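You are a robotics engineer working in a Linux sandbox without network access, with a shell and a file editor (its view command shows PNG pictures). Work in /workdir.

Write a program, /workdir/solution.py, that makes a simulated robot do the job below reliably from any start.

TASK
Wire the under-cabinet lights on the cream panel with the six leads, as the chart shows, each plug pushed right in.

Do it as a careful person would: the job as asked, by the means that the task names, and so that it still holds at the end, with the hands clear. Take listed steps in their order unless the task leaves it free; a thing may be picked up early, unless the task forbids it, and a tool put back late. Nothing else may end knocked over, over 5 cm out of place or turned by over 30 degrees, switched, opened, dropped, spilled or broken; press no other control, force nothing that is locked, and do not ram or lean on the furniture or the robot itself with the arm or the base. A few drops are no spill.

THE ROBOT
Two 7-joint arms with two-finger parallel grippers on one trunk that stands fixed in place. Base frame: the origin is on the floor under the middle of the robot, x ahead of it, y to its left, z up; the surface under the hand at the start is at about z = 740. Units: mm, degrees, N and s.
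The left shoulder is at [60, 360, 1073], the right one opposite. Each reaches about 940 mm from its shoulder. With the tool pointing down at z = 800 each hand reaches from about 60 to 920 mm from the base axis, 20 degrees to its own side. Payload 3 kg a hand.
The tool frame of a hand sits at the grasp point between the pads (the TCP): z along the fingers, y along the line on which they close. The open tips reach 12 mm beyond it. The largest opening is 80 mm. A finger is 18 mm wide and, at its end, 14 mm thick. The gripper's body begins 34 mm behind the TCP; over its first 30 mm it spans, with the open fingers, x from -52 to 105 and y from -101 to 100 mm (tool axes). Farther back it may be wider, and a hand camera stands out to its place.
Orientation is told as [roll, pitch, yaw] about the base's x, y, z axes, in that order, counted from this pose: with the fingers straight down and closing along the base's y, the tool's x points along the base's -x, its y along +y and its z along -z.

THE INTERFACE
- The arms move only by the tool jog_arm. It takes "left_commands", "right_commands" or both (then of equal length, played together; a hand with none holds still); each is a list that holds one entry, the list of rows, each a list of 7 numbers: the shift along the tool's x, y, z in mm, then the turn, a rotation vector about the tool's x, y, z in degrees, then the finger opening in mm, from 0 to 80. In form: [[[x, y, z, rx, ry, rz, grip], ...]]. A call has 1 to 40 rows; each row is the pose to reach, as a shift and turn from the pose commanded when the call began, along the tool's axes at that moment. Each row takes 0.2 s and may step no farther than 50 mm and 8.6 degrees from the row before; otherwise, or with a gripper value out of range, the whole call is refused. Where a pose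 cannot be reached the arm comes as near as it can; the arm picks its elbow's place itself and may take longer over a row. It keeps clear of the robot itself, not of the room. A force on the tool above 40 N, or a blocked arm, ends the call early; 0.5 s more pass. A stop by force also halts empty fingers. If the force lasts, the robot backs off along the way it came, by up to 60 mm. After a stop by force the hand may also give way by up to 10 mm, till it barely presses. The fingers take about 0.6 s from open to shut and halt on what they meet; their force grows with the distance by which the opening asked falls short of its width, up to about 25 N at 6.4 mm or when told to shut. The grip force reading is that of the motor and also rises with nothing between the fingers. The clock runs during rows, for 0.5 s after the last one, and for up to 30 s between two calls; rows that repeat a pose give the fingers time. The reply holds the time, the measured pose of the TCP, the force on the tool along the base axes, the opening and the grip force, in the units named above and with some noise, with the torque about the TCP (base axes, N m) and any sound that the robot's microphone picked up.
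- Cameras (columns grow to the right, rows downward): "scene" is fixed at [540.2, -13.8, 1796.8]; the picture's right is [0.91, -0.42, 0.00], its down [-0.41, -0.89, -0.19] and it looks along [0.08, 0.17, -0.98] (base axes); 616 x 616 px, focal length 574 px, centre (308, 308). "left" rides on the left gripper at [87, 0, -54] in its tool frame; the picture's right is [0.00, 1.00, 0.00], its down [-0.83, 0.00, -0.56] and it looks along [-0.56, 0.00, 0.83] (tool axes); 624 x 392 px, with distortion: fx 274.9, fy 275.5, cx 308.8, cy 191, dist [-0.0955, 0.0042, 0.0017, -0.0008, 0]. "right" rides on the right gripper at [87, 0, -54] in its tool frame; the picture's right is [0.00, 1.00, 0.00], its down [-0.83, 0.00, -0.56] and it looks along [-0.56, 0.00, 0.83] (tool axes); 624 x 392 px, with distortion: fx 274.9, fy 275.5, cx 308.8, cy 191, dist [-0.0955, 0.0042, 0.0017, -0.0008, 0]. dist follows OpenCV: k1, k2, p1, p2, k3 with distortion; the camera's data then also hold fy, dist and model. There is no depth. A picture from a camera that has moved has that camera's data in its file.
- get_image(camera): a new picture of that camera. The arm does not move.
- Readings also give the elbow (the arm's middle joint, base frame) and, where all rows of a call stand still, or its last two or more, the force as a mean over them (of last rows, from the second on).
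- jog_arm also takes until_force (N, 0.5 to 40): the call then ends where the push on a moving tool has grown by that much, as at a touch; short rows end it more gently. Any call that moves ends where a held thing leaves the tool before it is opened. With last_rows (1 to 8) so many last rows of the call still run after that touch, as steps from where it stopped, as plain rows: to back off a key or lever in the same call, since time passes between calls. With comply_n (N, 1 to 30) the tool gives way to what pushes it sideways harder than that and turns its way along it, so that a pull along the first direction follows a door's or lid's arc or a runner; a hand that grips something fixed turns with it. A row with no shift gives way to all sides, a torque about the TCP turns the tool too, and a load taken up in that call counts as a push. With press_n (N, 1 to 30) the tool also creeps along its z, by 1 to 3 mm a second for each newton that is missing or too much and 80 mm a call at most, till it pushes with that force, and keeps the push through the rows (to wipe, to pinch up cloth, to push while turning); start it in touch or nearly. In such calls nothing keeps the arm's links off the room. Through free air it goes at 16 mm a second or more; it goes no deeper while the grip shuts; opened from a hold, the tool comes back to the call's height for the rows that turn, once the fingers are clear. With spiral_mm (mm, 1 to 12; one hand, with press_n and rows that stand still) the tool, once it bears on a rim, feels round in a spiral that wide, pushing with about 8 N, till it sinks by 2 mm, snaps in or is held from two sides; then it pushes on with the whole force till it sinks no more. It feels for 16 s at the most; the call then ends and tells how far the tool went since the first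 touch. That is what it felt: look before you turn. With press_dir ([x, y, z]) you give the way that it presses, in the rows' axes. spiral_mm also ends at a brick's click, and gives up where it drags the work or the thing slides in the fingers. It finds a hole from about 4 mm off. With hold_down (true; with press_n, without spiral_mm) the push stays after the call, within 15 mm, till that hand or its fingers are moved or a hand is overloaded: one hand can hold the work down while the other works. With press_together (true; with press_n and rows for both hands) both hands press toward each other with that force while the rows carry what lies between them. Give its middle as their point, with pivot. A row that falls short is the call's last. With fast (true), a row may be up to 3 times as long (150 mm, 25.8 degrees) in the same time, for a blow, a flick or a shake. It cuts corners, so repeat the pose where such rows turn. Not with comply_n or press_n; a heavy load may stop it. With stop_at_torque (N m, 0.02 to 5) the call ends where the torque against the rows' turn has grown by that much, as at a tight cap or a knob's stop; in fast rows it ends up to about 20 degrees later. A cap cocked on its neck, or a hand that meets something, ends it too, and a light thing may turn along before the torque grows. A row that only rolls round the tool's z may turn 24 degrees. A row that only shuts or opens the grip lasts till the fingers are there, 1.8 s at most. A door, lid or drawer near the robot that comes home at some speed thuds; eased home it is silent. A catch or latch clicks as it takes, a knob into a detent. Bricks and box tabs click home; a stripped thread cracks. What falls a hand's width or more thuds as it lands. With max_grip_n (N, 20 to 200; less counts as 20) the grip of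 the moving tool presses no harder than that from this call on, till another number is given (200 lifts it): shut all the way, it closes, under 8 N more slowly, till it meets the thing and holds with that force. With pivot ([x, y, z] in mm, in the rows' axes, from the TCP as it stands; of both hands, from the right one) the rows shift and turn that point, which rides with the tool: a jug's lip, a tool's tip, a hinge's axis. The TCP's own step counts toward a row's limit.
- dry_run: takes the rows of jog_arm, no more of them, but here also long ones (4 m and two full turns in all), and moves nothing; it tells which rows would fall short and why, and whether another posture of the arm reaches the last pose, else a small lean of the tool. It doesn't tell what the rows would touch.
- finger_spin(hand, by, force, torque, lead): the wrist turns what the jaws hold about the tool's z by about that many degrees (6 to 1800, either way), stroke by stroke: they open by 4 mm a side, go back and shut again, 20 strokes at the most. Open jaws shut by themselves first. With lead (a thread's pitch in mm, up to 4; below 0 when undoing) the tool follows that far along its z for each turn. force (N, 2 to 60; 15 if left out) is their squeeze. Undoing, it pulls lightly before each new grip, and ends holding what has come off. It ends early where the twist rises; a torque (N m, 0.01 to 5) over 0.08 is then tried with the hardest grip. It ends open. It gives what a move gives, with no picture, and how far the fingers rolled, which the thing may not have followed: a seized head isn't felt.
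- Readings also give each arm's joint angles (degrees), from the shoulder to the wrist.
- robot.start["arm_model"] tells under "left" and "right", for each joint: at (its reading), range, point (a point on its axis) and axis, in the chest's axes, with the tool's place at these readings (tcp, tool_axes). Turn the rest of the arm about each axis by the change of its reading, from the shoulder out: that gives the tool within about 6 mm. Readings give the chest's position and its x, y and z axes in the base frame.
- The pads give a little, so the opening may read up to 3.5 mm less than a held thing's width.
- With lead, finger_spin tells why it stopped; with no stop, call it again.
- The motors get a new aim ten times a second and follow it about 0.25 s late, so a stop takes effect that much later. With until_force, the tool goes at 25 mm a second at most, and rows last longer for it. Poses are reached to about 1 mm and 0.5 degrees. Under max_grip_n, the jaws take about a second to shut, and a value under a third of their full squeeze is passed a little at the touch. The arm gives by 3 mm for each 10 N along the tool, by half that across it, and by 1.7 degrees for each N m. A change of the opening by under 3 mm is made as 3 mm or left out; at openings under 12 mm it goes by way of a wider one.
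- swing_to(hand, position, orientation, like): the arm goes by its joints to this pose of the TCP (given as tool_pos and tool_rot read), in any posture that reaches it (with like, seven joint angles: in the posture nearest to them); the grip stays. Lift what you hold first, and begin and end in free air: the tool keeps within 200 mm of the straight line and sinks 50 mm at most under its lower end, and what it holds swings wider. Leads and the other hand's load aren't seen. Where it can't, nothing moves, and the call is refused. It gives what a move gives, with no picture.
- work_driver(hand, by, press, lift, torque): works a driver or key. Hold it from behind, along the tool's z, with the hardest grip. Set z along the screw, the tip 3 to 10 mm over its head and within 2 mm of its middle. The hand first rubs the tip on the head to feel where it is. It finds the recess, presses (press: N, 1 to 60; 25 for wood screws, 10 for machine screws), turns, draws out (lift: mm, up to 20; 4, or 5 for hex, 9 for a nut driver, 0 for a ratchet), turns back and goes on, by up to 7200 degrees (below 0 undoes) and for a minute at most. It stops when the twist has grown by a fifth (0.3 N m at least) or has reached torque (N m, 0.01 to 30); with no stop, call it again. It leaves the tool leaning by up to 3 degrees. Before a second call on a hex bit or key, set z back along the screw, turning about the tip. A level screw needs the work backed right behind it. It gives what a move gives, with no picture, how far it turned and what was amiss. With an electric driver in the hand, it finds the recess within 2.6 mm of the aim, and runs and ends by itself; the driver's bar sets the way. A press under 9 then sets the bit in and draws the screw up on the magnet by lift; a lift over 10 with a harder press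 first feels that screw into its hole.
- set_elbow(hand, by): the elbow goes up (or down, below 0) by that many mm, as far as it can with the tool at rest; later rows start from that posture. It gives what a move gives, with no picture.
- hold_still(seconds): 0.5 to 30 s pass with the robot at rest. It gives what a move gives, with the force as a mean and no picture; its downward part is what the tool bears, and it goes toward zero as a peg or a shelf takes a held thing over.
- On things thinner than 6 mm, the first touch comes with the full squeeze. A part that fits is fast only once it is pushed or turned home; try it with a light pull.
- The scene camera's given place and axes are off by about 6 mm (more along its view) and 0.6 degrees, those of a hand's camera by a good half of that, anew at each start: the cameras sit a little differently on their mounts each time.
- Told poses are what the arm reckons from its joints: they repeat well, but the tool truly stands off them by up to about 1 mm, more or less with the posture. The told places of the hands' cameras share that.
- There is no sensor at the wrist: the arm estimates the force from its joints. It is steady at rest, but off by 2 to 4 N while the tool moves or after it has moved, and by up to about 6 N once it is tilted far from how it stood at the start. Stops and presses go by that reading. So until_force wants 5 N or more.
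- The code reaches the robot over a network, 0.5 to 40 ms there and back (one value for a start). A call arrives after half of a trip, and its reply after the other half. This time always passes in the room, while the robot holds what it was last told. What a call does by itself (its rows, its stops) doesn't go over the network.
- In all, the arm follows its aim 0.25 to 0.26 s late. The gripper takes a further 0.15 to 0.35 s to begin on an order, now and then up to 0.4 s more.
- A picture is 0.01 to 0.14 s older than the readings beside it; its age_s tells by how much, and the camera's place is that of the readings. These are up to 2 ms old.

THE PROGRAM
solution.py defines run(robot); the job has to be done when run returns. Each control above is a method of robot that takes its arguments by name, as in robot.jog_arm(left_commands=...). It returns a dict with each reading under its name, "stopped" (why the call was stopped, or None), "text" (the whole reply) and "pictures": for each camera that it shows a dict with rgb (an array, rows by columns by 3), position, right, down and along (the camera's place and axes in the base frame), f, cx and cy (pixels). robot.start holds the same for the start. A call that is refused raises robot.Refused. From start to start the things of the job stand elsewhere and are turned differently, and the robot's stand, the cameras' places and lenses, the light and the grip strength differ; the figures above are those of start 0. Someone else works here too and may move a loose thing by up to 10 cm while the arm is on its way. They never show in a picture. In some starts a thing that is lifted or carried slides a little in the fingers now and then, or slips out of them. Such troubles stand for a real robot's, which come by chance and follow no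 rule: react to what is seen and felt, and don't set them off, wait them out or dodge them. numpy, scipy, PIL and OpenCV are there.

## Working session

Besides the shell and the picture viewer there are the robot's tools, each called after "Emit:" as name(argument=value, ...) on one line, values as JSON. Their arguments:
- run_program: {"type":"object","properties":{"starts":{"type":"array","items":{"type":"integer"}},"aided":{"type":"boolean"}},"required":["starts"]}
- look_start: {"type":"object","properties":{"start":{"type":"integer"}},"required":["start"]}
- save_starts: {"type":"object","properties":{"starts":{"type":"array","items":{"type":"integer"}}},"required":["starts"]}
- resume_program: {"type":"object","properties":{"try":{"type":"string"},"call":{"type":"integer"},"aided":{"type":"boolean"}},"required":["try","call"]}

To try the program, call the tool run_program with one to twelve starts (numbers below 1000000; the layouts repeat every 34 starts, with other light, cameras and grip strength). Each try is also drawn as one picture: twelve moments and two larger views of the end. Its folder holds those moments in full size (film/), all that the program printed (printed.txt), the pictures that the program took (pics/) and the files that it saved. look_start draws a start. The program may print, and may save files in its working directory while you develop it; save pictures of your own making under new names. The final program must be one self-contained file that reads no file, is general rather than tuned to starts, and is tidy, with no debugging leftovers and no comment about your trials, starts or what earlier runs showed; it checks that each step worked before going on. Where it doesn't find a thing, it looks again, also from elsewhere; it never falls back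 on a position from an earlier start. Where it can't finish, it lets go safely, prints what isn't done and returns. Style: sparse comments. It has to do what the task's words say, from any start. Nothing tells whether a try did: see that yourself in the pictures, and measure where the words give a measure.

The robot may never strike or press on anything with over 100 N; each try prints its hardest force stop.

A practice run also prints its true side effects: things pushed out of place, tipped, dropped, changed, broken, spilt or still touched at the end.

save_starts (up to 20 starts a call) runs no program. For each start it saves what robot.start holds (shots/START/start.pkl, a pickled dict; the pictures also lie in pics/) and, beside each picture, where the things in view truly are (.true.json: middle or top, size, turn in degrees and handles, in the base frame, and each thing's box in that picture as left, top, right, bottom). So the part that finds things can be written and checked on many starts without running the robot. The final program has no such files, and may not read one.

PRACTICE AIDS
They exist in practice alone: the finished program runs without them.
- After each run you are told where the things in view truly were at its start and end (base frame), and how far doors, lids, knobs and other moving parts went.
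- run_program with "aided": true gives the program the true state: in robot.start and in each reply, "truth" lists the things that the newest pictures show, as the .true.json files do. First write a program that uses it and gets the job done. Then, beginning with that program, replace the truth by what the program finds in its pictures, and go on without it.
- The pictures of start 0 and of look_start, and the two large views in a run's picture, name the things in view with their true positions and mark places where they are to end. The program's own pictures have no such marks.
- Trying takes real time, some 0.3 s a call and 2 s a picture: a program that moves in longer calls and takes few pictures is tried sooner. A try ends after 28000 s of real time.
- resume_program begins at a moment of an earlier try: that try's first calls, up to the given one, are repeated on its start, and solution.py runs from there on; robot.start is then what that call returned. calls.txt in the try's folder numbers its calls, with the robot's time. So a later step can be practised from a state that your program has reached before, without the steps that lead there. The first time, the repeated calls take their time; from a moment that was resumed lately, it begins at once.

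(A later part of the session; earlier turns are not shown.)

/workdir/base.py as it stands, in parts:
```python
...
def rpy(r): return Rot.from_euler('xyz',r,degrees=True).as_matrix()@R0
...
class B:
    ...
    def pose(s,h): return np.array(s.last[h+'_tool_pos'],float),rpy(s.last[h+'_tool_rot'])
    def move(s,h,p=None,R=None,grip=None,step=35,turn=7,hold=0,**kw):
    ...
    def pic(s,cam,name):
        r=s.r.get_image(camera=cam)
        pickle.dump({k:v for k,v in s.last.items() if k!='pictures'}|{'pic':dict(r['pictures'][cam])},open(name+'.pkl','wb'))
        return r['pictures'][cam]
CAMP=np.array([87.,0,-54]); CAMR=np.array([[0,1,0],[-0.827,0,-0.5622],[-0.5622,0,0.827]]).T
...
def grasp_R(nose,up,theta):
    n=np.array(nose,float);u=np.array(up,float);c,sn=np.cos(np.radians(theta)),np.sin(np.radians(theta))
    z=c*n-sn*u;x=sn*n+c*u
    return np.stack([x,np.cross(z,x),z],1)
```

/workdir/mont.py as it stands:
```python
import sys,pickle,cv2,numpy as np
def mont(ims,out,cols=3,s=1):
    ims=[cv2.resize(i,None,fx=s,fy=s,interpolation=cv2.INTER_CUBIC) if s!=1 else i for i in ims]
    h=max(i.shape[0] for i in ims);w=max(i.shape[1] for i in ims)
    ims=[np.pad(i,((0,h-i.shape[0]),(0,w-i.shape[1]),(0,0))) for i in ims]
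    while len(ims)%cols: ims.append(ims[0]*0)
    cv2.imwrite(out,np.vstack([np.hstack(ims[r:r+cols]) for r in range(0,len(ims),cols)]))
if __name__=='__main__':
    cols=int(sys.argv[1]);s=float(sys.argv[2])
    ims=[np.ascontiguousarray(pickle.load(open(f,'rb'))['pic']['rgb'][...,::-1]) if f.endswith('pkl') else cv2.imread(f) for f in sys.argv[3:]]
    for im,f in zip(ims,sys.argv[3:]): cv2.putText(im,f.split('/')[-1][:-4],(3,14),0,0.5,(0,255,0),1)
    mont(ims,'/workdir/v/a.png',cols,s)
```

View /workdir/v/b.png

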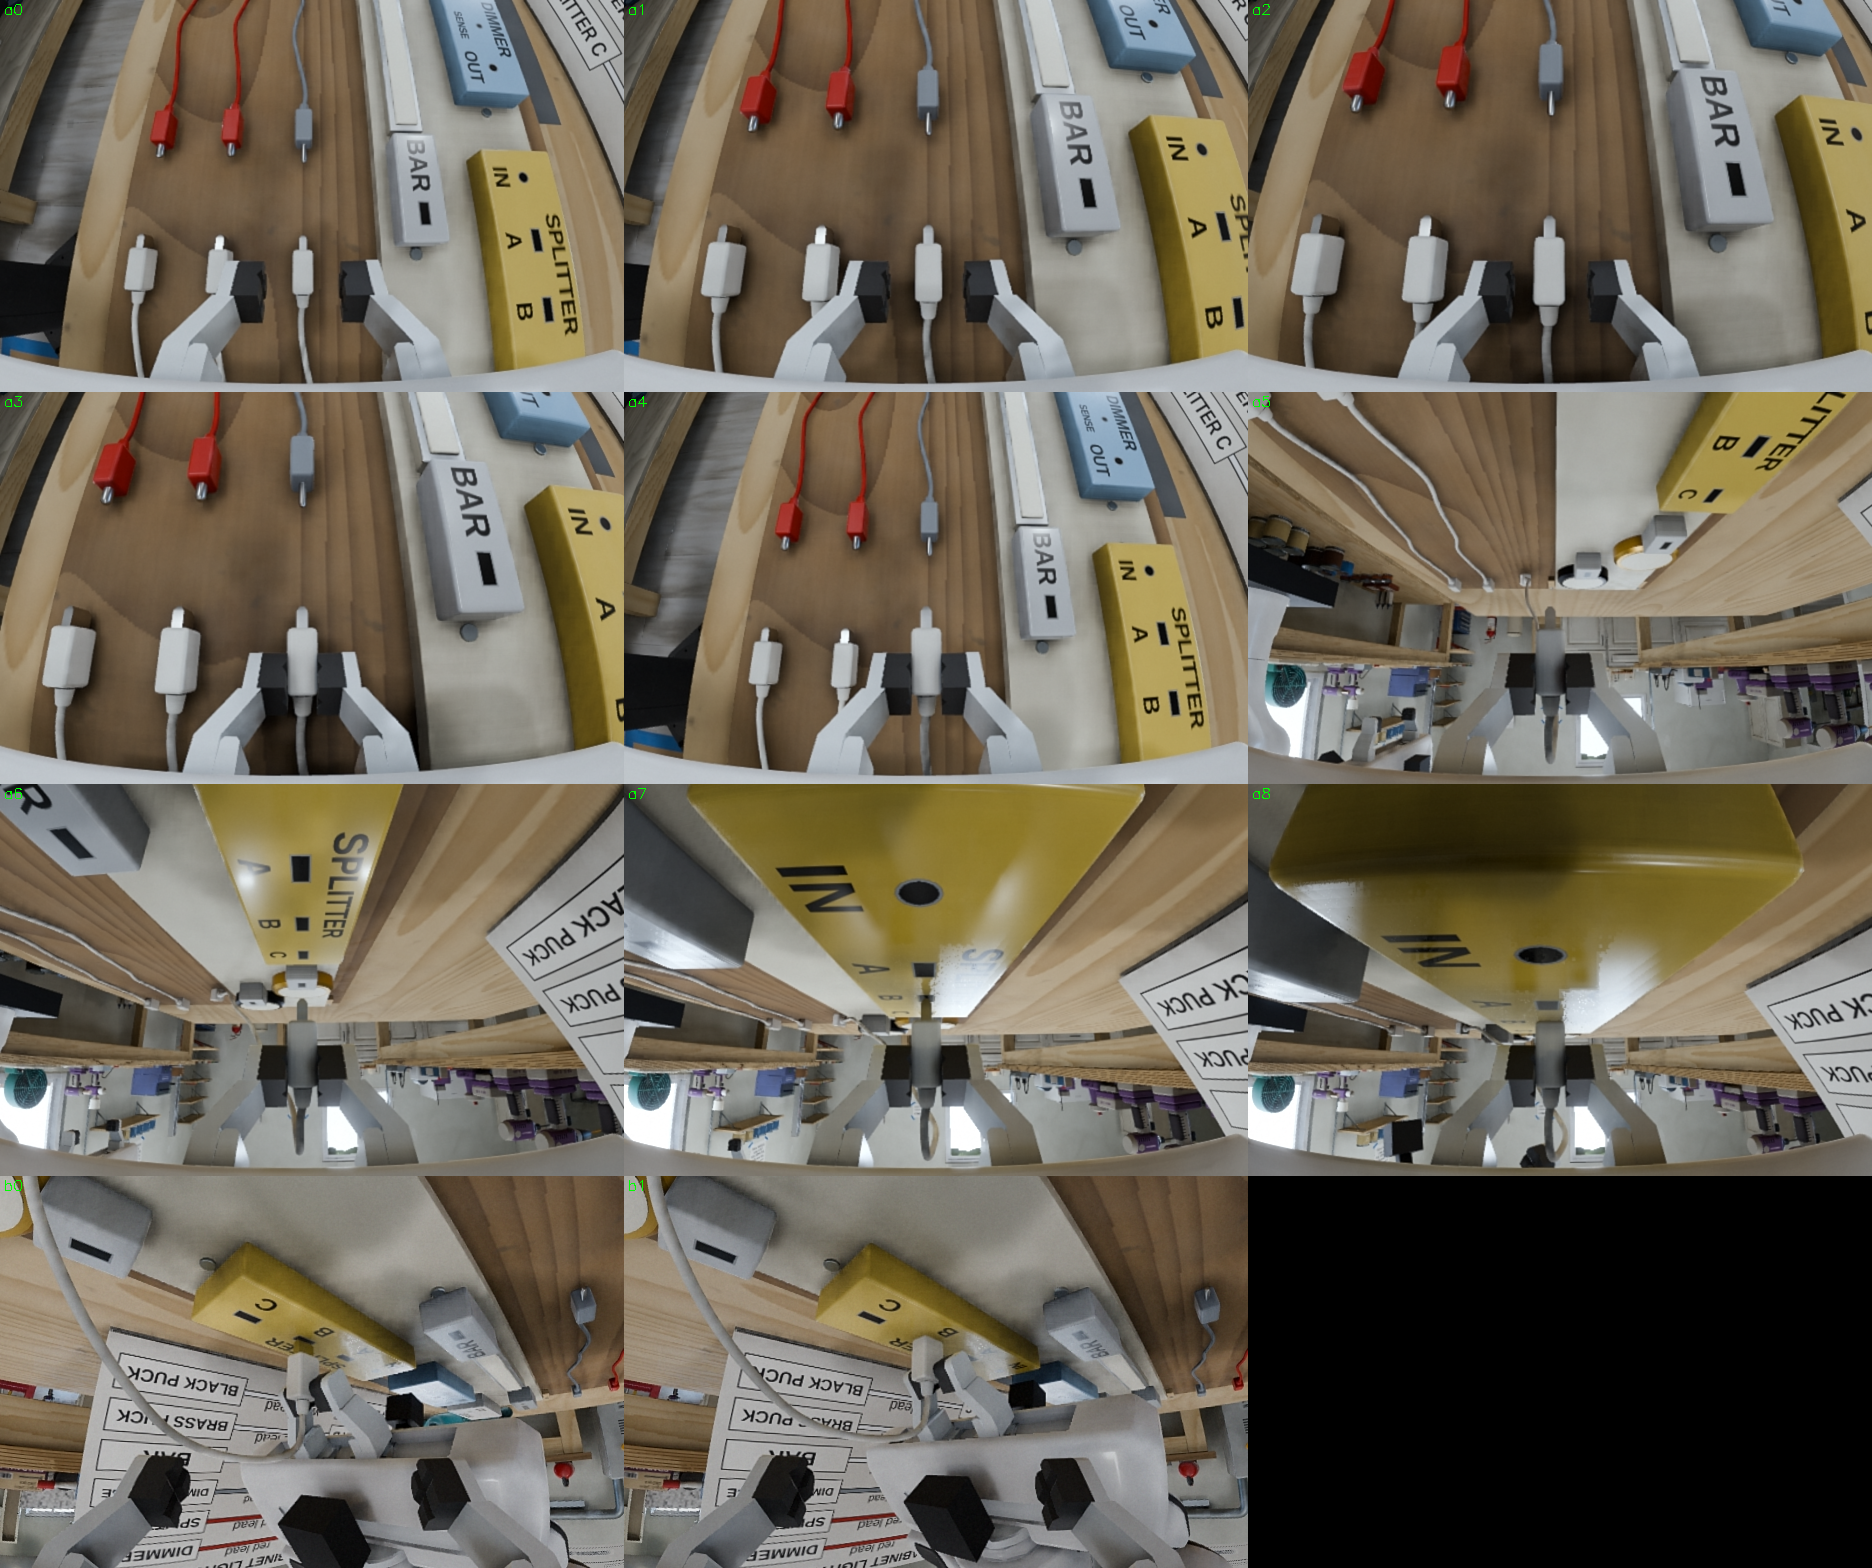

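View /workdir/runs/007_start0/film.png

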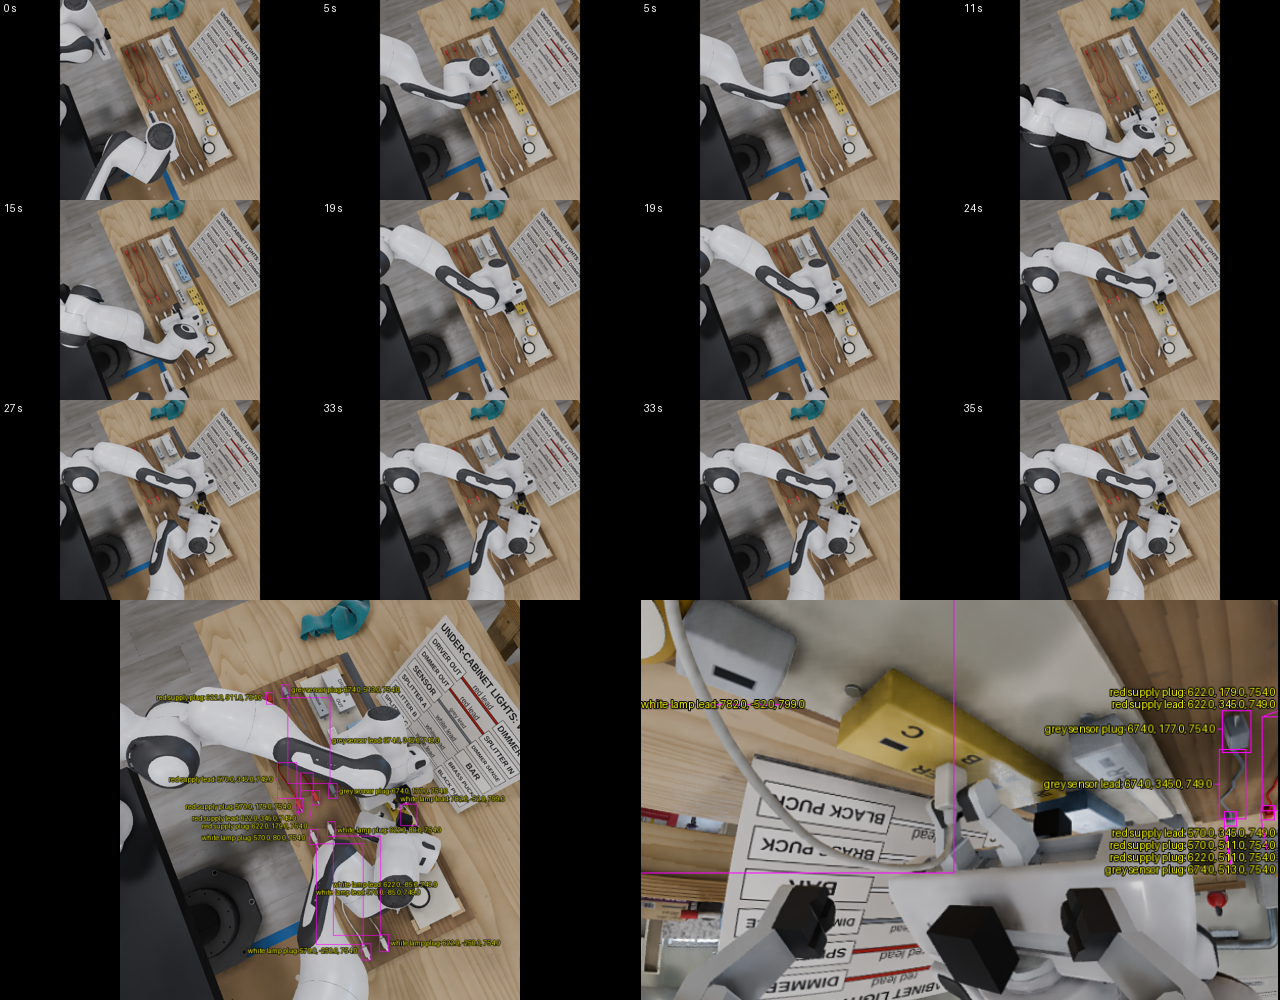

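```bash
cd /workdir; cat runs/007_start0/calls.txt | tr '\n' ';'; cat > ex5.py <<'E'
def press(b,h,n,rows=5,**kw):
    p,R=b.pose(h)
    r=b.r.jog_arm(**{h+'_commands':[[[0,0,0,0,0,0,0]]*rows]},press_n=n,press_dir=[float(v) for v in R.T@[0,0,-1]],**kw); b.last=r
    print('PRESS',n,kw,r[h+'_tool_pos'],r[h+'_tool_rot'],r[h+'_contact_force'],r['time_s'],r['stopped'],{k:v for k,v in r.items() if not k.startswith(('left_','right_','chest')) and k not in('text','pictures','truth','stopped')})
def run(robot):
    b=B(robot); b.grip['left']=0
    Ri=grasp_R([0,0,-1],[0,1,0],38)
    p=np.array([815,55+10.5,775+22.])
    for off in ([2,0],[0,2.5],[-1.5,-2],[0,0]):
        b.move('left',p+[*off,16],Ri,hold=2)
        b.move('left',p+[*off,6],Ri,step=1,until_force=5)
        press(b,'left',20,spiral_mm=4)
        b.pic('right','b%d'%(off[0]*2+off[1]*2+10)); b.pic('left','a%d'%(off[0]*2+off[1]*2+10))
        if off==[0,0]: break
        q,_=b.pose('left')
        for dz in (3,6,9,12): b.move('left',q+[0,0,dz],Ri,hold=2)
    press(b,'left',28,rows=10)
    b.move('left',None,None,hold=2)
    b.pic('right','b30')
    b.move('left',None,None,grip=22,hold=3)
    b.pic('right','b31'); b.pic('left','a31')
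    q,R=b.pose('left')
    b.move('left',q-R[:,2]*40,R,step=10); b.pic('right','b32'); b.pic('left','a32')
    b.move('right',[600,-200,950],rpy([0,0,0]))
    b.move('left',[700,300,950],R); b.pic('scene','s0')
    b.move('right',[680,-190,880],rpy([0,0,0]));b.pic('right','b33')
    b.move('right',[680,-100,900],rpy([0,0,60]));b.pic('right','b34')
E
cat base.py ex5.py > solution.py
```

```text
1 2.2 s jog_arm;2 5.3 s jog_arm;3 7.8 s jog_arm;4 7.9 s get_image;5 9.2 s jog_arm;6 9.2 s get_image;7 11.0 s jog_arm;8 11.9 s jog_arm;9 11.9 s get_image;10 13.2 s jog_arm;11 13.3 s get_image;12 14.6 s jog_arm;13 14.6 s get_image;14 14.7 s get_image;15 19.0 s jog_arm;16 19.0 s get_image;17 19.1 s get_image;18 21.4 s jog_arm;19 21.4 s get_image;20 23.1 s jog_arm;21 24.3 s jog_arm;22 24.3 s get_image;23 27.2 s jog_arm;24 27.3 s get_image;25 27.3 s get_image;26 28.6 s jog_arm;27 30.0 s jog_arm;28 31.3 s jog_arm;29 32.6 s jog_arm;30 34.0 s jog_arm;31 35.3 s jog_arm;32 35.3 s get_image;33 35.4 s get_image;
```

Emit:
resume_program(try="007_start0", call=23)

```text
start 0: the program ran to its end; ended at 110 s after 48 calls; force stops 0; side effects: none; picture: runs/008_start0/film.png
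truly, at the start (base frame, mm): red supply lead middle [570.0, 345.0, 749.0]; red supply plug middle [570.0, 511.0, 754.0], turned -75.0 degrees; red supply plug middle [570.0, 179.0, 754.0], turned -52.0 degrees; red supply lead middle [622.0, 345.0, 749.0]; red supply plug middle [622.0, 511.0, 754.0], turned -75.0 degrees; red supply plug middle [622.0, 179.0, 754.0], turned -53.0 degrees; grey sensor lead middle [674.0, 345.0, 749.0]; grey sensor plug middle [674.0, 513.0, 754.0], turned -79.0 degrees; grey sensor plug middle [674.0, 177.0, 754.0], turned -57.0 degrees; white lamp lead middle [570.0, -85.0, 749.0]; white lamp plug middle [570.0, 80.0, 754.0], turned -71.0 degrees; white lamp plug middle [570.0, -250.0, 754.0], turned -59.0 degrees; white lamp lead middle [622.0, -85.0, 749.0]; white lamp plug middle [622.0, 80.0, 754.0], turned -71.0 degrees; white lamp plug middle [622.0, -250.0, 754.0], turned -59.0 degrees; white lamp lead middle [674.0, -85.0, 749.0]
truly, at the end (base frame, mm): red supply lead middle [570.0, 349.0, 749.0]; red supply plug middle [568.0, 515.0, 754.0], turned 0.0 degrees; red supply plug middle [568.0, 183.0, 754.0], turned 177.0 degrees; red supply lead middle [622.0, 349.0, 749.0]; red supply plug middle [620.0, 515.0, 754.0], turned 1.0 degrees; red supply plug middle [620.0, 183.0, 754.0], turned 178.0 degrees; grey sensor lead middle [674.0, 349.0, 749.0]; grey sensor plug middle [672.0, 517.0, 754.0], turned -3.0 degrees; grey sensor plug middle [672.0, 181.0, 754.0], turned -179.0 degrees; white lamp lead middle [571.0, -81.0, 749.0]; white lamp plug middle [568.0, 84.0, 754.0], turned 0.0 degrees; white lamp plug middle [568.0, -247.0, 754.0], turned 179.0 degrees; white lamp lead middle [624.0, -81.0, 749.0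]; white lamp plug middle [620.0, 84.0, 754.0], turned 0.0 degrees; white lamp plug middle [620.0, -247.0, 754.0], turned 179.0 degrees; white lamp lead middle [762.0, -48.0, 793.0]
1, -12.1] open 11.4 26.0 t 77.2 None [] real 2.0
left -> [813.8  74.9 812.1] [  0. -38. -90.] got [815.7  74.5 814. ] [  0.4 -38.  -90. ] F [-0.5, -4.0, -11.6] open 11.4 25.1 t 78.3 None [] real 2.2
left -> [813.8  74.9 815.1] [  0. -38. -90.] got [814.   75.3 815.5] [  0.5 -38.3 -90.1] F [-0.1, -3.1, -10.7] open 11.4 25.3 t 79.4 None [] real 2.5
left -> [815.   65.5 813. ] [  0. -38. -90.] got [815.5  69.4 813.3] [ -0.2 -37.6 -90. ] F [-0.6, 3.7, -11.1] open 11.4 25.0 t 80.5 None [] real 3.2
left -> [815.   65.5 803. ] [  0. -38. -90.] got [816.1  69.2 812.5] [ -0.1 -37.4 -90. ] F [-0.8, -1.2, -11.4] open 11.4 24.6 t 81.6 stopped in row 3 (left hand): the force on the tool changed by as much as was asked; the commanded pose now lies on the row's line, as far along as the tool got [] real 2.3
PRESS 20 {'spiral_mm': 4} [813.4, 71.8, 804.3] [-1.1, -39.0, -91.7] [-2.0, -2.8, -5.3] 93.3 stopped in row 5 (left hand): it sank and bears again, or is held from two sides; the commanded pose is now the measured one {'time_s': 93.3, "left joints allow a turn about the tool's z of": [130.0, -220.0], 'the left tool went since the first touch': [-2.7, 2.6, -6.0], 'stopped in row 5 (left hand)': 'it sank and bears again, or is held from two sides; the commanded pose is now the measured one'}
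PRESS 28 {} [813.9, 72.0, 803.8] [-1.2, -39.6, -91.6] [-12.0, 0.6, 17.2] 95.9 None {'time_s': 95.9, "left joints allow a turn about the tool's z of": [130.0, -220.0]}
left -> [813.9  72.  803.8] [ -1.2 -39.6 -91.6] got [814.   72.  803.7] [ -1.2 -39.6 -91.7] F [-11.8, 0.6, 16.9] open 11.4 25.2 t 97.0 None [] real 1.5
left -> [814.   72.  803.7] [ -1.2 -39.6 -91.7] got [813.9  71.9 803.7] [ -1.2 -39.5 -91.6] F [-0.5, -1.8, 0.4] open 22.2 0.1 t 99.9 None [] real 3.1
left -> [815.45  97.3  834.56] [ -1.2 -39.5 -91.6] got [815.2  97.  821.9] [ -0.9 -39.  -91.7] F [-0.2, -1.8, -0.7] open 22.2 0.1 t 101.5 None [] real 0.8
right -> [ 600. -200.  950.] [0. 0. 0.] got [ 599.2 -200.7  949.1] [ 0.2 -0.1 -0.1] F [0.3, 0.3, -0.6] open 80.0 0.0 t 103.9 None [] real 1.6
left -> [700. 300. 950.] [ -1.2 -39.5 -91.6] got [699.6 300.1 950.7] [ -1.5 -39.7 -91.5] F [0.1, -2.5, -0.5] open 22.2 0.0 t 106.0 None [] real 1.4
right -> [ 680. -190.  880.] [0. 0. 0.] got [ 680.1 -190.3  880.4] [ 0.1  0.1 -0. ] F [-0.6, 0.2, 0.2] open 80.0 0.1 t 107.4 None [] real 0.8
right -> [ 680. -100.  900.] [ 0.  0. 60.] got [ 680.4 -100.   899.4] [-0.2  0.3 60. ] F [-0.1, 0.7, -1.1] open 80.0 0.2 t 109.7 None [] real 1.4
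```

```bash
cd /workdir; cut -c1-330 runs/008_start0/printed.txt | head -32; cd runs/008_start0; ls; python3 ../../mont.py 3 1 b14.pkl a14.pkl b15.pkl a15.pkl b3.pkl a3.pkl b10.pkl a10.pkl b30.pkl b31.pkl a31.pkl b32.pkl a32.pkl b33.pkl b34.pkl
```

```text
left -> [817.   65.5 813. ] [  0. -38. -90.] got [817.4  66.2 813.1] [  0.  -37.6 -89.6] F [0.8, -1.5, -1.0] open 11.4 25.5 t 28.4 None [] real 2.3
left -> [817.   65.5 803. ] [  0. -38. -90.] got [816.9  65.9 809.3] [ -0.3 -38.1 -89.9] F [-0.3, -1.6, 0.4] open 11.4 24.5 t 30.4 stopped in row 7 (left hand): the force on the tool changed by as much as was asked; the commanded pose now lies on the row's line, as far along as the tool got [] real 3.3
PRESS 20 {'spiral_mm': 4} [815.9, 66.8, 800.6] [-0.5, -40.6, -90.4] [-1.6, -3.2, 1.0] 34.6 stopped in row 5 (left hand): it sank and bears again, or is held from two sides; the commanded pose is now the measured one {'time_s': 34.6, "left joints allow a turn about the tool's z of": [130.0, -220.0], 'the left tool went since the 
left -> [815.9  66.8 803.6] [  0. -38. -90.] got [815.7  65.6 801.2] [ -0.3 -38.1 -89.7] F [0.7, -4.9, -3.6] open 11.4 24.9 t 35.8 None [] real 2.0
left -> [815.9  66.8 806.6] [  0. -38. -90.] got [814.9  66.4 801.8] [  0.1 -37.7 -90.1] F [0.0, -5.7, -9.8] open 11.4 24.7 t 36.9 None [] real 2.1
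left -> [815.9  66.8 809.6] [  0. -38. -90.] got [817.   67.1 813. ] [  0.1 -38.1 -90.2] F [-1.0, -5.0, -10.8] open 11.4 24.6 t 38.0 None [] real 2.4
left -> [815.9  66.8 812.6] [  0. -38. -90.] got [816.5  67.  812.5] [  0.1 -38.1 -90.2] F [-0.8, -5.3, -11.1] open 11.4 25.8 t 39.2 None [] real 2.1
left -> [815.  68. 813.] [  0. -38. -90.] got [815.   67.3 813.3] [  0.2 -38.2 -90.2] F [-0.8, -5.8, -11.1] open 11.4 25.1 t 40.3 None [] real 2.1
left -> [815.  68. 803.] [  0. -38. -90.] got [813.9  66.7 805.3] [ -0.1 -38.  -89.6] F [-2.5, -7.5, -6.0] open 11.4 24.9 t 43.0 None [] real 5.2
PRESS 20 {'spiral_mm': 4} [813.2, 67.9, 800.9] [1.8, -37.5, -91.0] [-1.3, -1.4, -4.4] 49.6 stopped in row 5 (left hand): it sank and bears again, or is held from two sides; the commanded pose is now the measured one {'time_s': 49.6, "left joints allow a turn about the tool's z of": [140.0, -220.0], 'the left tool went since the 
left -> [813.2  67.9 803.9] [  0. -38. -90.] got [813.1  68.  800.9] [  0.1 -37.8 -90. ] F [1.2, -1.6, -8.5] open 11.4 25.3 t 50.8 None [] real 2.0
left -> [813.2  67.9 806.9] [  0. -38. -90.] got [812.6  67.4 806.8] [ -0.2 -37.9 -89.8] F [-2.0, 0.0, -11.5] open 11.4 24.5 t 52.0 None [] real 2.0
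left -> [813.2  67.9 809.9] [  0. -38. -90.] got [813.9  67.9 809.4] [ -0.1 -38.2 -90. ] F [-0.7, -0.9, -11.8] open 11.4 24.9 t 53.1 None [] real 2.2
left -> [813.2  67.9 812.9] [  0. -38. -90.] got [812.9  68.3 815.8] [ -0.2 -38.2 -89.9] F [0.0, -2.2, -11.1] open 11.4 25.4 t 54.2 None [] real 2.5
left -> [813.5  63.5 813. ] [  0. -38. -90.] got [813.6  63.7 813.2] [ -0.1 -38.2 -90. ] F [0.2, -0.5, -11.5] open 11.4 24.8 t 55.4 None [] real 2.5
left -> [813.5  63.5 803. ] [  0. -38. -90.] got [813.3  63.6 807. ] [  0.3 -37.8 -90.4] F [-0.3, -2.6, -10.0] open 11.4 25.0 t 57.7 stopped in row 9 (left hand): the force on the tool changed by as much as was asked; the commanded pose now lies on the row's line, as far along as the tool got [] real 5.0
PRESS 20 {'spiral_mm': 4} [813.8, 74.9, 803.1] [-1.4, -39.0, -90.4] [-7.2, 0.7, -2.5] 74.8 None {'time_s': 74.8, "left joints allow a turn about the tool's z of": [130.0, -220.0], 'the left tool went since the first touch': [0.2, 11.2, -3.1]}
left -> [813.8  74.9 806.1] [  0. -38. -90.] got [813.7  74.1 803.6] [ -0.1 -38.  -90.2] F [-4.9, 0.8, -8.0] open 11.4 25.2 t 76.0 None [] real 2.2
left -> [813.8  74.9 809.1] [  0. -38. -90.] got [813.2  73.8 807.2] [ -0.1 -37.9 -89.8] F [-3.4, -1.1, -12.1] open 11.4 26.0 t 77.2 None [] real 2.0
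left -> [813.8  74.9 812.1] [  0. -38. -90.] got [815.7  74.5 814. ] [  0.4 -38.  -90. ] F [-0.5, -4.0, -11.6] open 11.4 25.1 t 78.3 None [] real 2.2
left -> [813.8  74.9 815.1] [  0. -38. -90.] got [814.   75.3 815.5] [  0.5 -38.3 -90.1] F [-0.1, -3.1, -10.7] open 11.4 25.3 t 79.4 None [] real 2.5
left -> [815.   65.5 813. ] [  0. -38. -90.] got [815.5  69.4 813.3] [ -0.2 -37.6 -90. ] F [-0.6, 3.7, -11.1] open 11.4 25.0 t 80.5 None [] real 3.2
left -> [815.   65.5 803. ] [  0. -38. -90.] got [816.1  69.2 812.5] [ -0.1 -37.4 -90. ] F [-0.8, -1.2, -11.4] open 11.4 24.6 t 81.6 stopped in row 3 (left hand): the force on the tool changed by as much as was asked; the commanded pose now lies on the row's line, as far along as the tool got [] real 2.3
PRESS 20 {'spiral_mm': 4} [813.4, 71.8, 804.3] [-1.1, -39.0, -91.7] [-2.0, -2.8, -5.3] 93.3 stopped in row 5 (left hand): it sank and bears again, or is held from two sides; the commanded pose is now the measured one {'time_s': 93.3, "left joints allow a turn about the tool's z of": [130.0, -220.0], 'the left tool went since the
PRESS 28 {} [813.9, 72.0, 803.8] [-1.2, -39.6, -91.6] [-12.0, 0.6, 17.2] 95.9 None {'time_s': 95.9, "left joints allow a turn about the tool's z of": [130.0, -220.0]}
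left -> [813.9  72.  803.8] [ -1.2 -39.6 -91.6] got [814.   72.  803.7] [ -1.2 -39.6 -91.7] F [-11.8, 0.6, 16.9] open 11.4 25.2 t 97.0 None [] real 1.5
left -> [814.   72.  803.7] [ -1.2 -39.6 -91.7] got [813.9  71.9 803.7] [ -1.2 -39.5 -91.6] F [-0.5, -1.8, 0.4] open 22.2 0.1 t 99.9 None [] real 3.1
left -> [815.45  97.3  834.56] [ -1.2 -39.5 -91.6] got [815.2  97.  821.9] [ -0.9 -39.  -91.7] F [-0.2, -1.8, -0.7] open 22.2 0.1 t 101.5 None [] real 0.8
right -> [ 600. -200.  950.] [0. 0. 0.] got [ 599.2 -200.7  949.1] [ 0.2 -0.1 -0.1] F [0.3, 0.3, -0.6] open 80.0 0.0 t 103.9 None [] real 1.6
left -> [700. 300. 950.] [ -1.2 -39.5 -91.6] got [699.6 300.1 950.7] [ -1.5 -39.7 -91.5] F [0.1, -2.5, -0.5] open 22.2 0.0 t 106.0 None [] real 1.4
right -> [ 680. -190.  880.] [0. 0. 0.] got [ 680.1 -190.3  880.4] [ 0.1  0.1 -0. ] F [-0.6, 0.2, 0.2] open 80.0 0.1 t 107.4 None [] real 0.8
right -> [ 680. -100.  900.] [ 0.  0. 60.] got [ 680.4 -100.   899.4] [-0.2  0.3 60. ] F [-0.1, 0.7, -1.1] open 80.0 0.2 t 109.7 None [] real 1.4
a10.pkl
a14.pkl
a15.pkl
a3.pkl
a31.pkl
a32.pkl
b10.pkl
b14.pkl
b15.pkl
b3.pkl
b30.pkl
b31.pkl
b32.pkl
b33.pkl
b34.pkl
calls.txt
film
film.png
pics
printed.txt
s0.pkl
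solution.py
```

View /workdir/v/a.png

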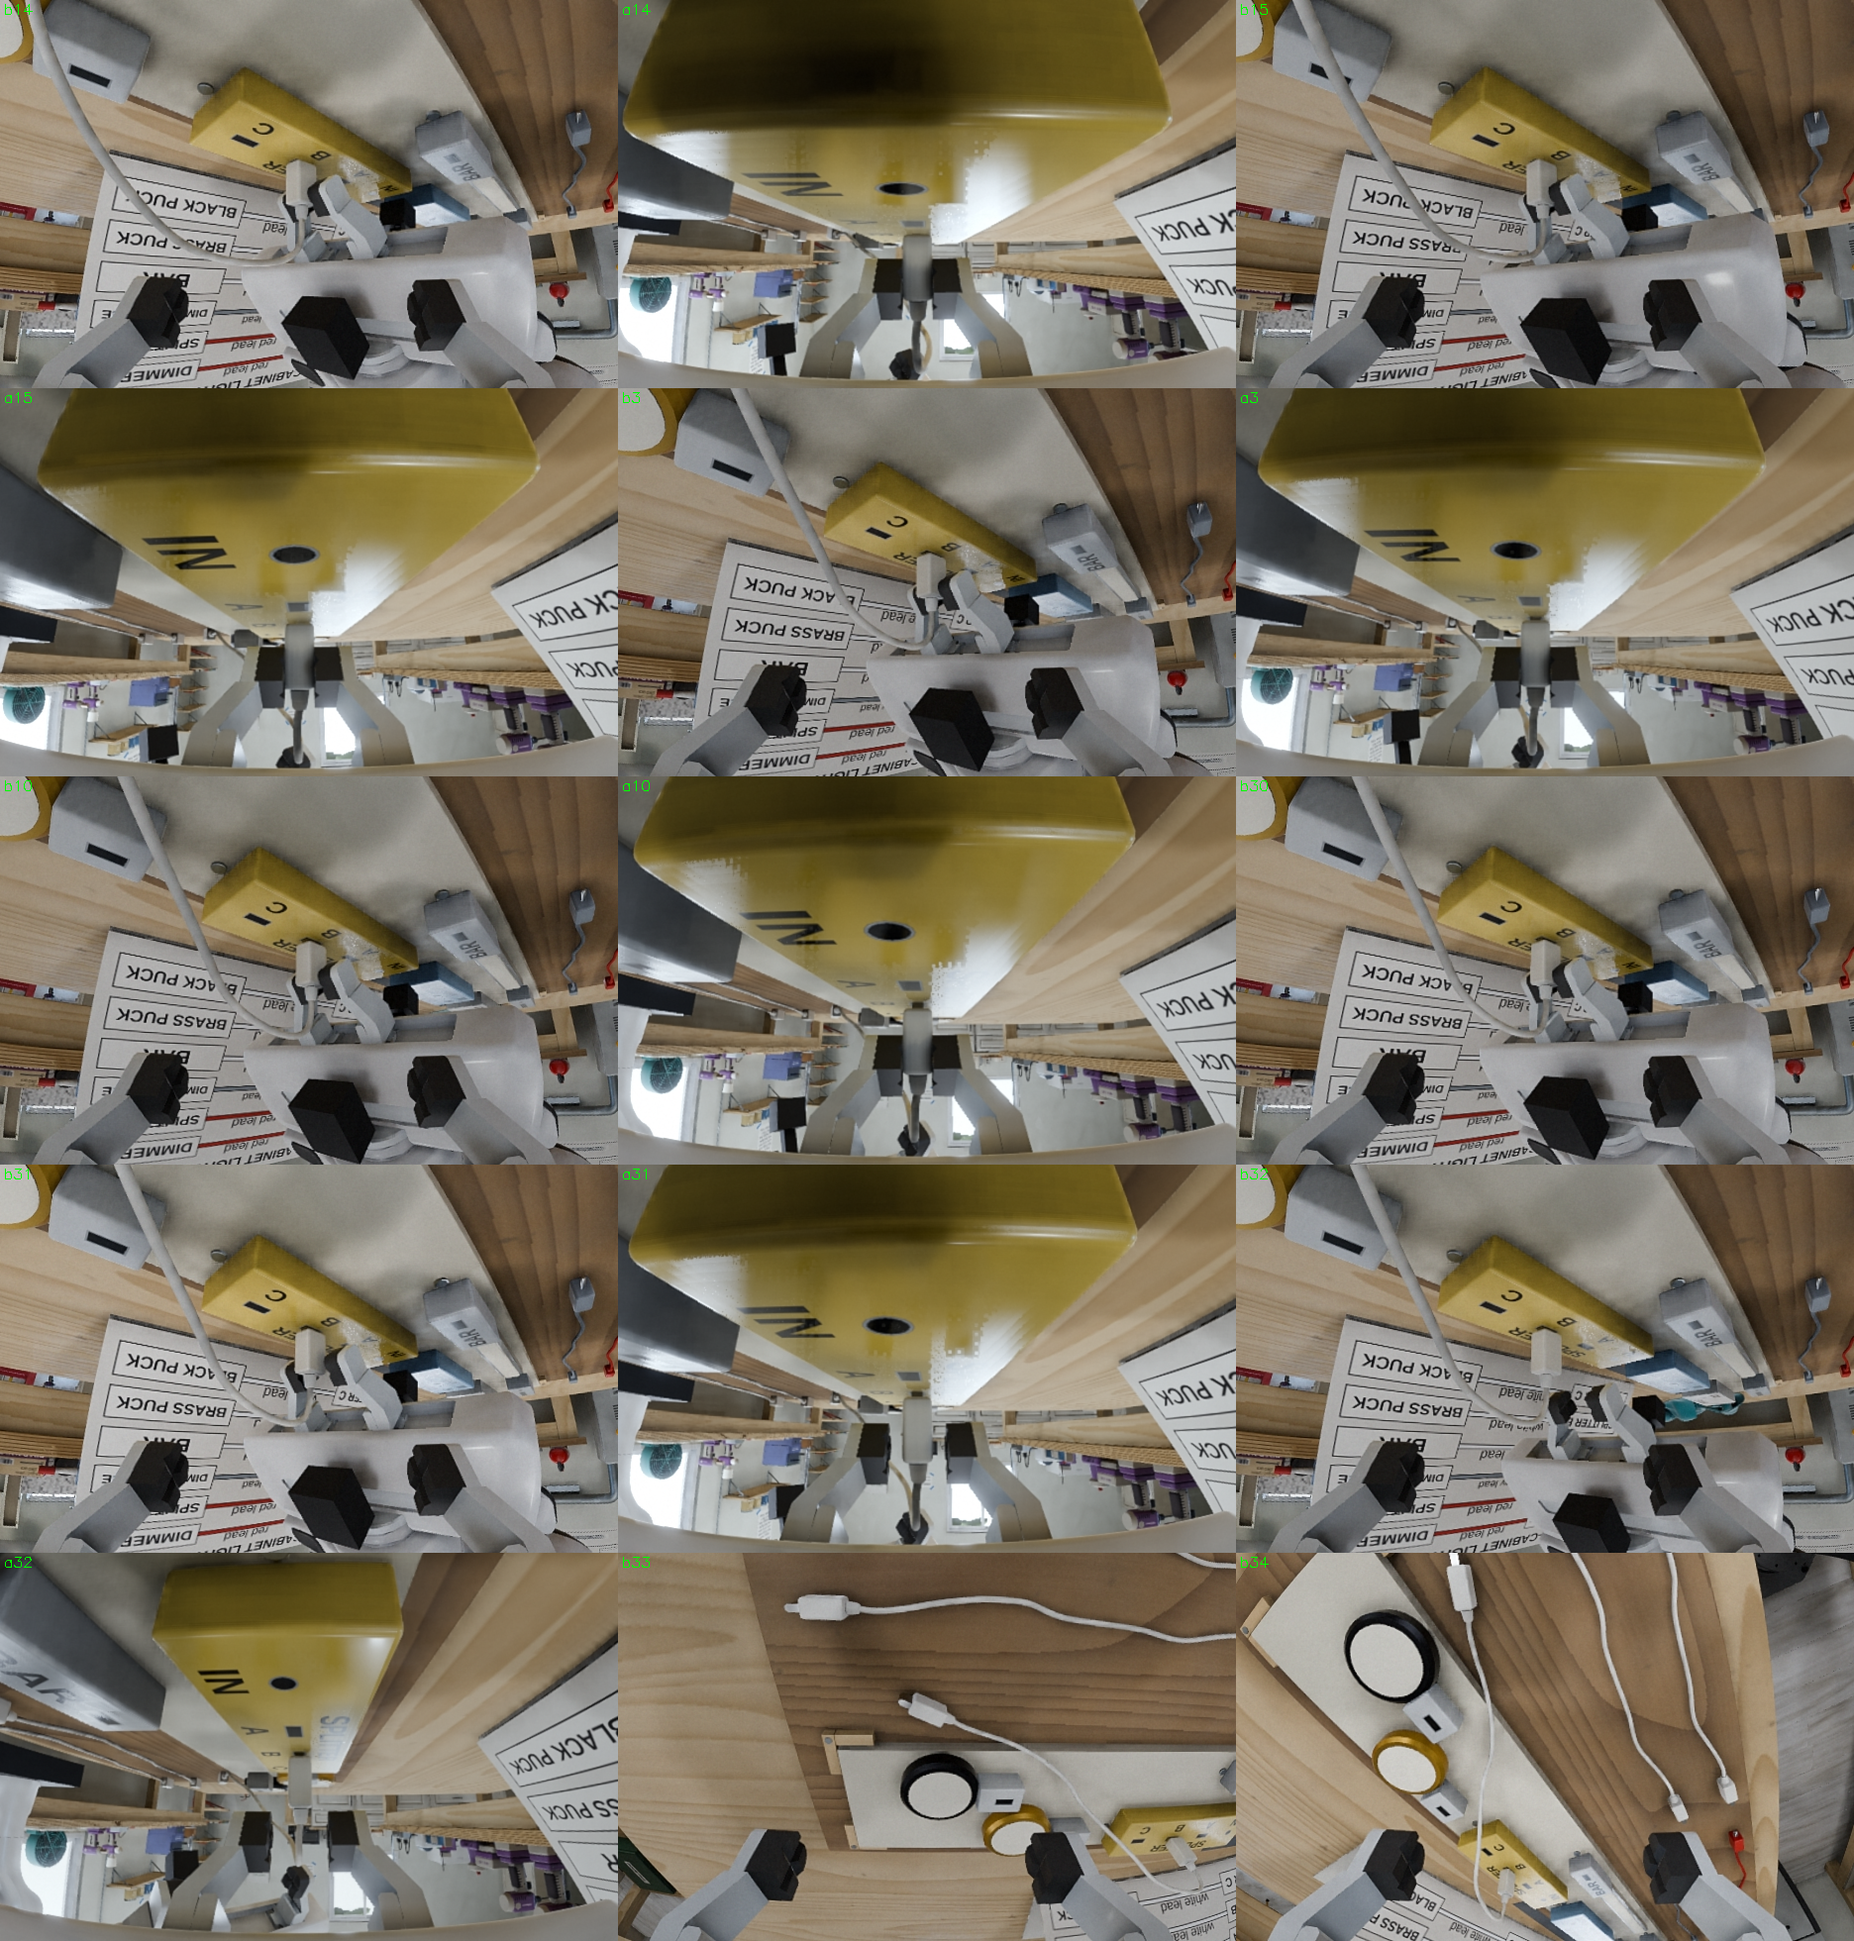

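```bash
cd /workdir; cat > ex6.py <<'E'
def run(robot):
    b=B(robot)
    t0=time.time(); print('wall',t0)
    b.move('right',[500,-250,1000],rpy([0,0,0]))
    b.move('left',[780,200,900],rpy([0,-20,0]))
    def j(rows):
        r=robot.jog_arm(left_commands=[[list(x)+[80] for x in rows]]); b.last=r
        print(rows[-1],len(rows),r['left_tool_pos'],r['left_tool_rot'],r['left_contact_force'])
    z=[0]*6
    j([z]);j([z]);j([z]*3)
    for k in range(3):
        j([[0,1,0,0,0,0]]);j([z]);j([[0,-1,0,0,0,0]]);j([z])
    for k in range(2):
        j([[0,.3,0,0,0,0]]);j([[0,-.3,0,0,0,0]])
    for k in range(2):
        j([[0,20,0,0,0,0]]);j([z]);j([[0,-20,0,0,0,0]]);j([z])
    k=0
    for tgt,yaw,pitch,d in [([790,230,778],0,0,200),([790,180,778],-90,-30,170),([790,100,778],-90,50,170),([790,330,778],0,-30,170),([790,330,778],90,40,170),([790,330,778],30,20,170),([650,345,754],0,20,260)]:
        R=rpy([0,pitch,yaw]); p=np.array(tgt)-R@(CAMP+CAMR[:,2]*d)
        p[2]=max(p[2],850)
        b.move('left',p,R,hold=1); b.pic('left',f'a{k}'); k+=1
        print(b.last['left_joint angles'])
    b.move('left',[500,450,1000],rpy([0,0,0]))
    for tgt,yaw,pitch,d in [([790,-20,778],0,-10,200),([790,0,778],90,-30,170),([790,-60,778],90,45,170),([790,-30,778],0,-30,170),([780,-30,778],-70,20,170),([650,-85,754],0,20,260)]:
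        R=rpy([0,pitch,yaw]); p=np.array(tgt)-R@(CAMP+CAMR[:,2]*d)
        p[2]=max(p[2],850)
        b.move('right',p,R,hold=1); b.pic('right',f'a{k}'); k+=1
        print(b.last['right_joint angles'])
    print('wall',time.time(),time.time()-t0)
E
cat base.py ex6.py > solution.py
```

```text
(no output)
```

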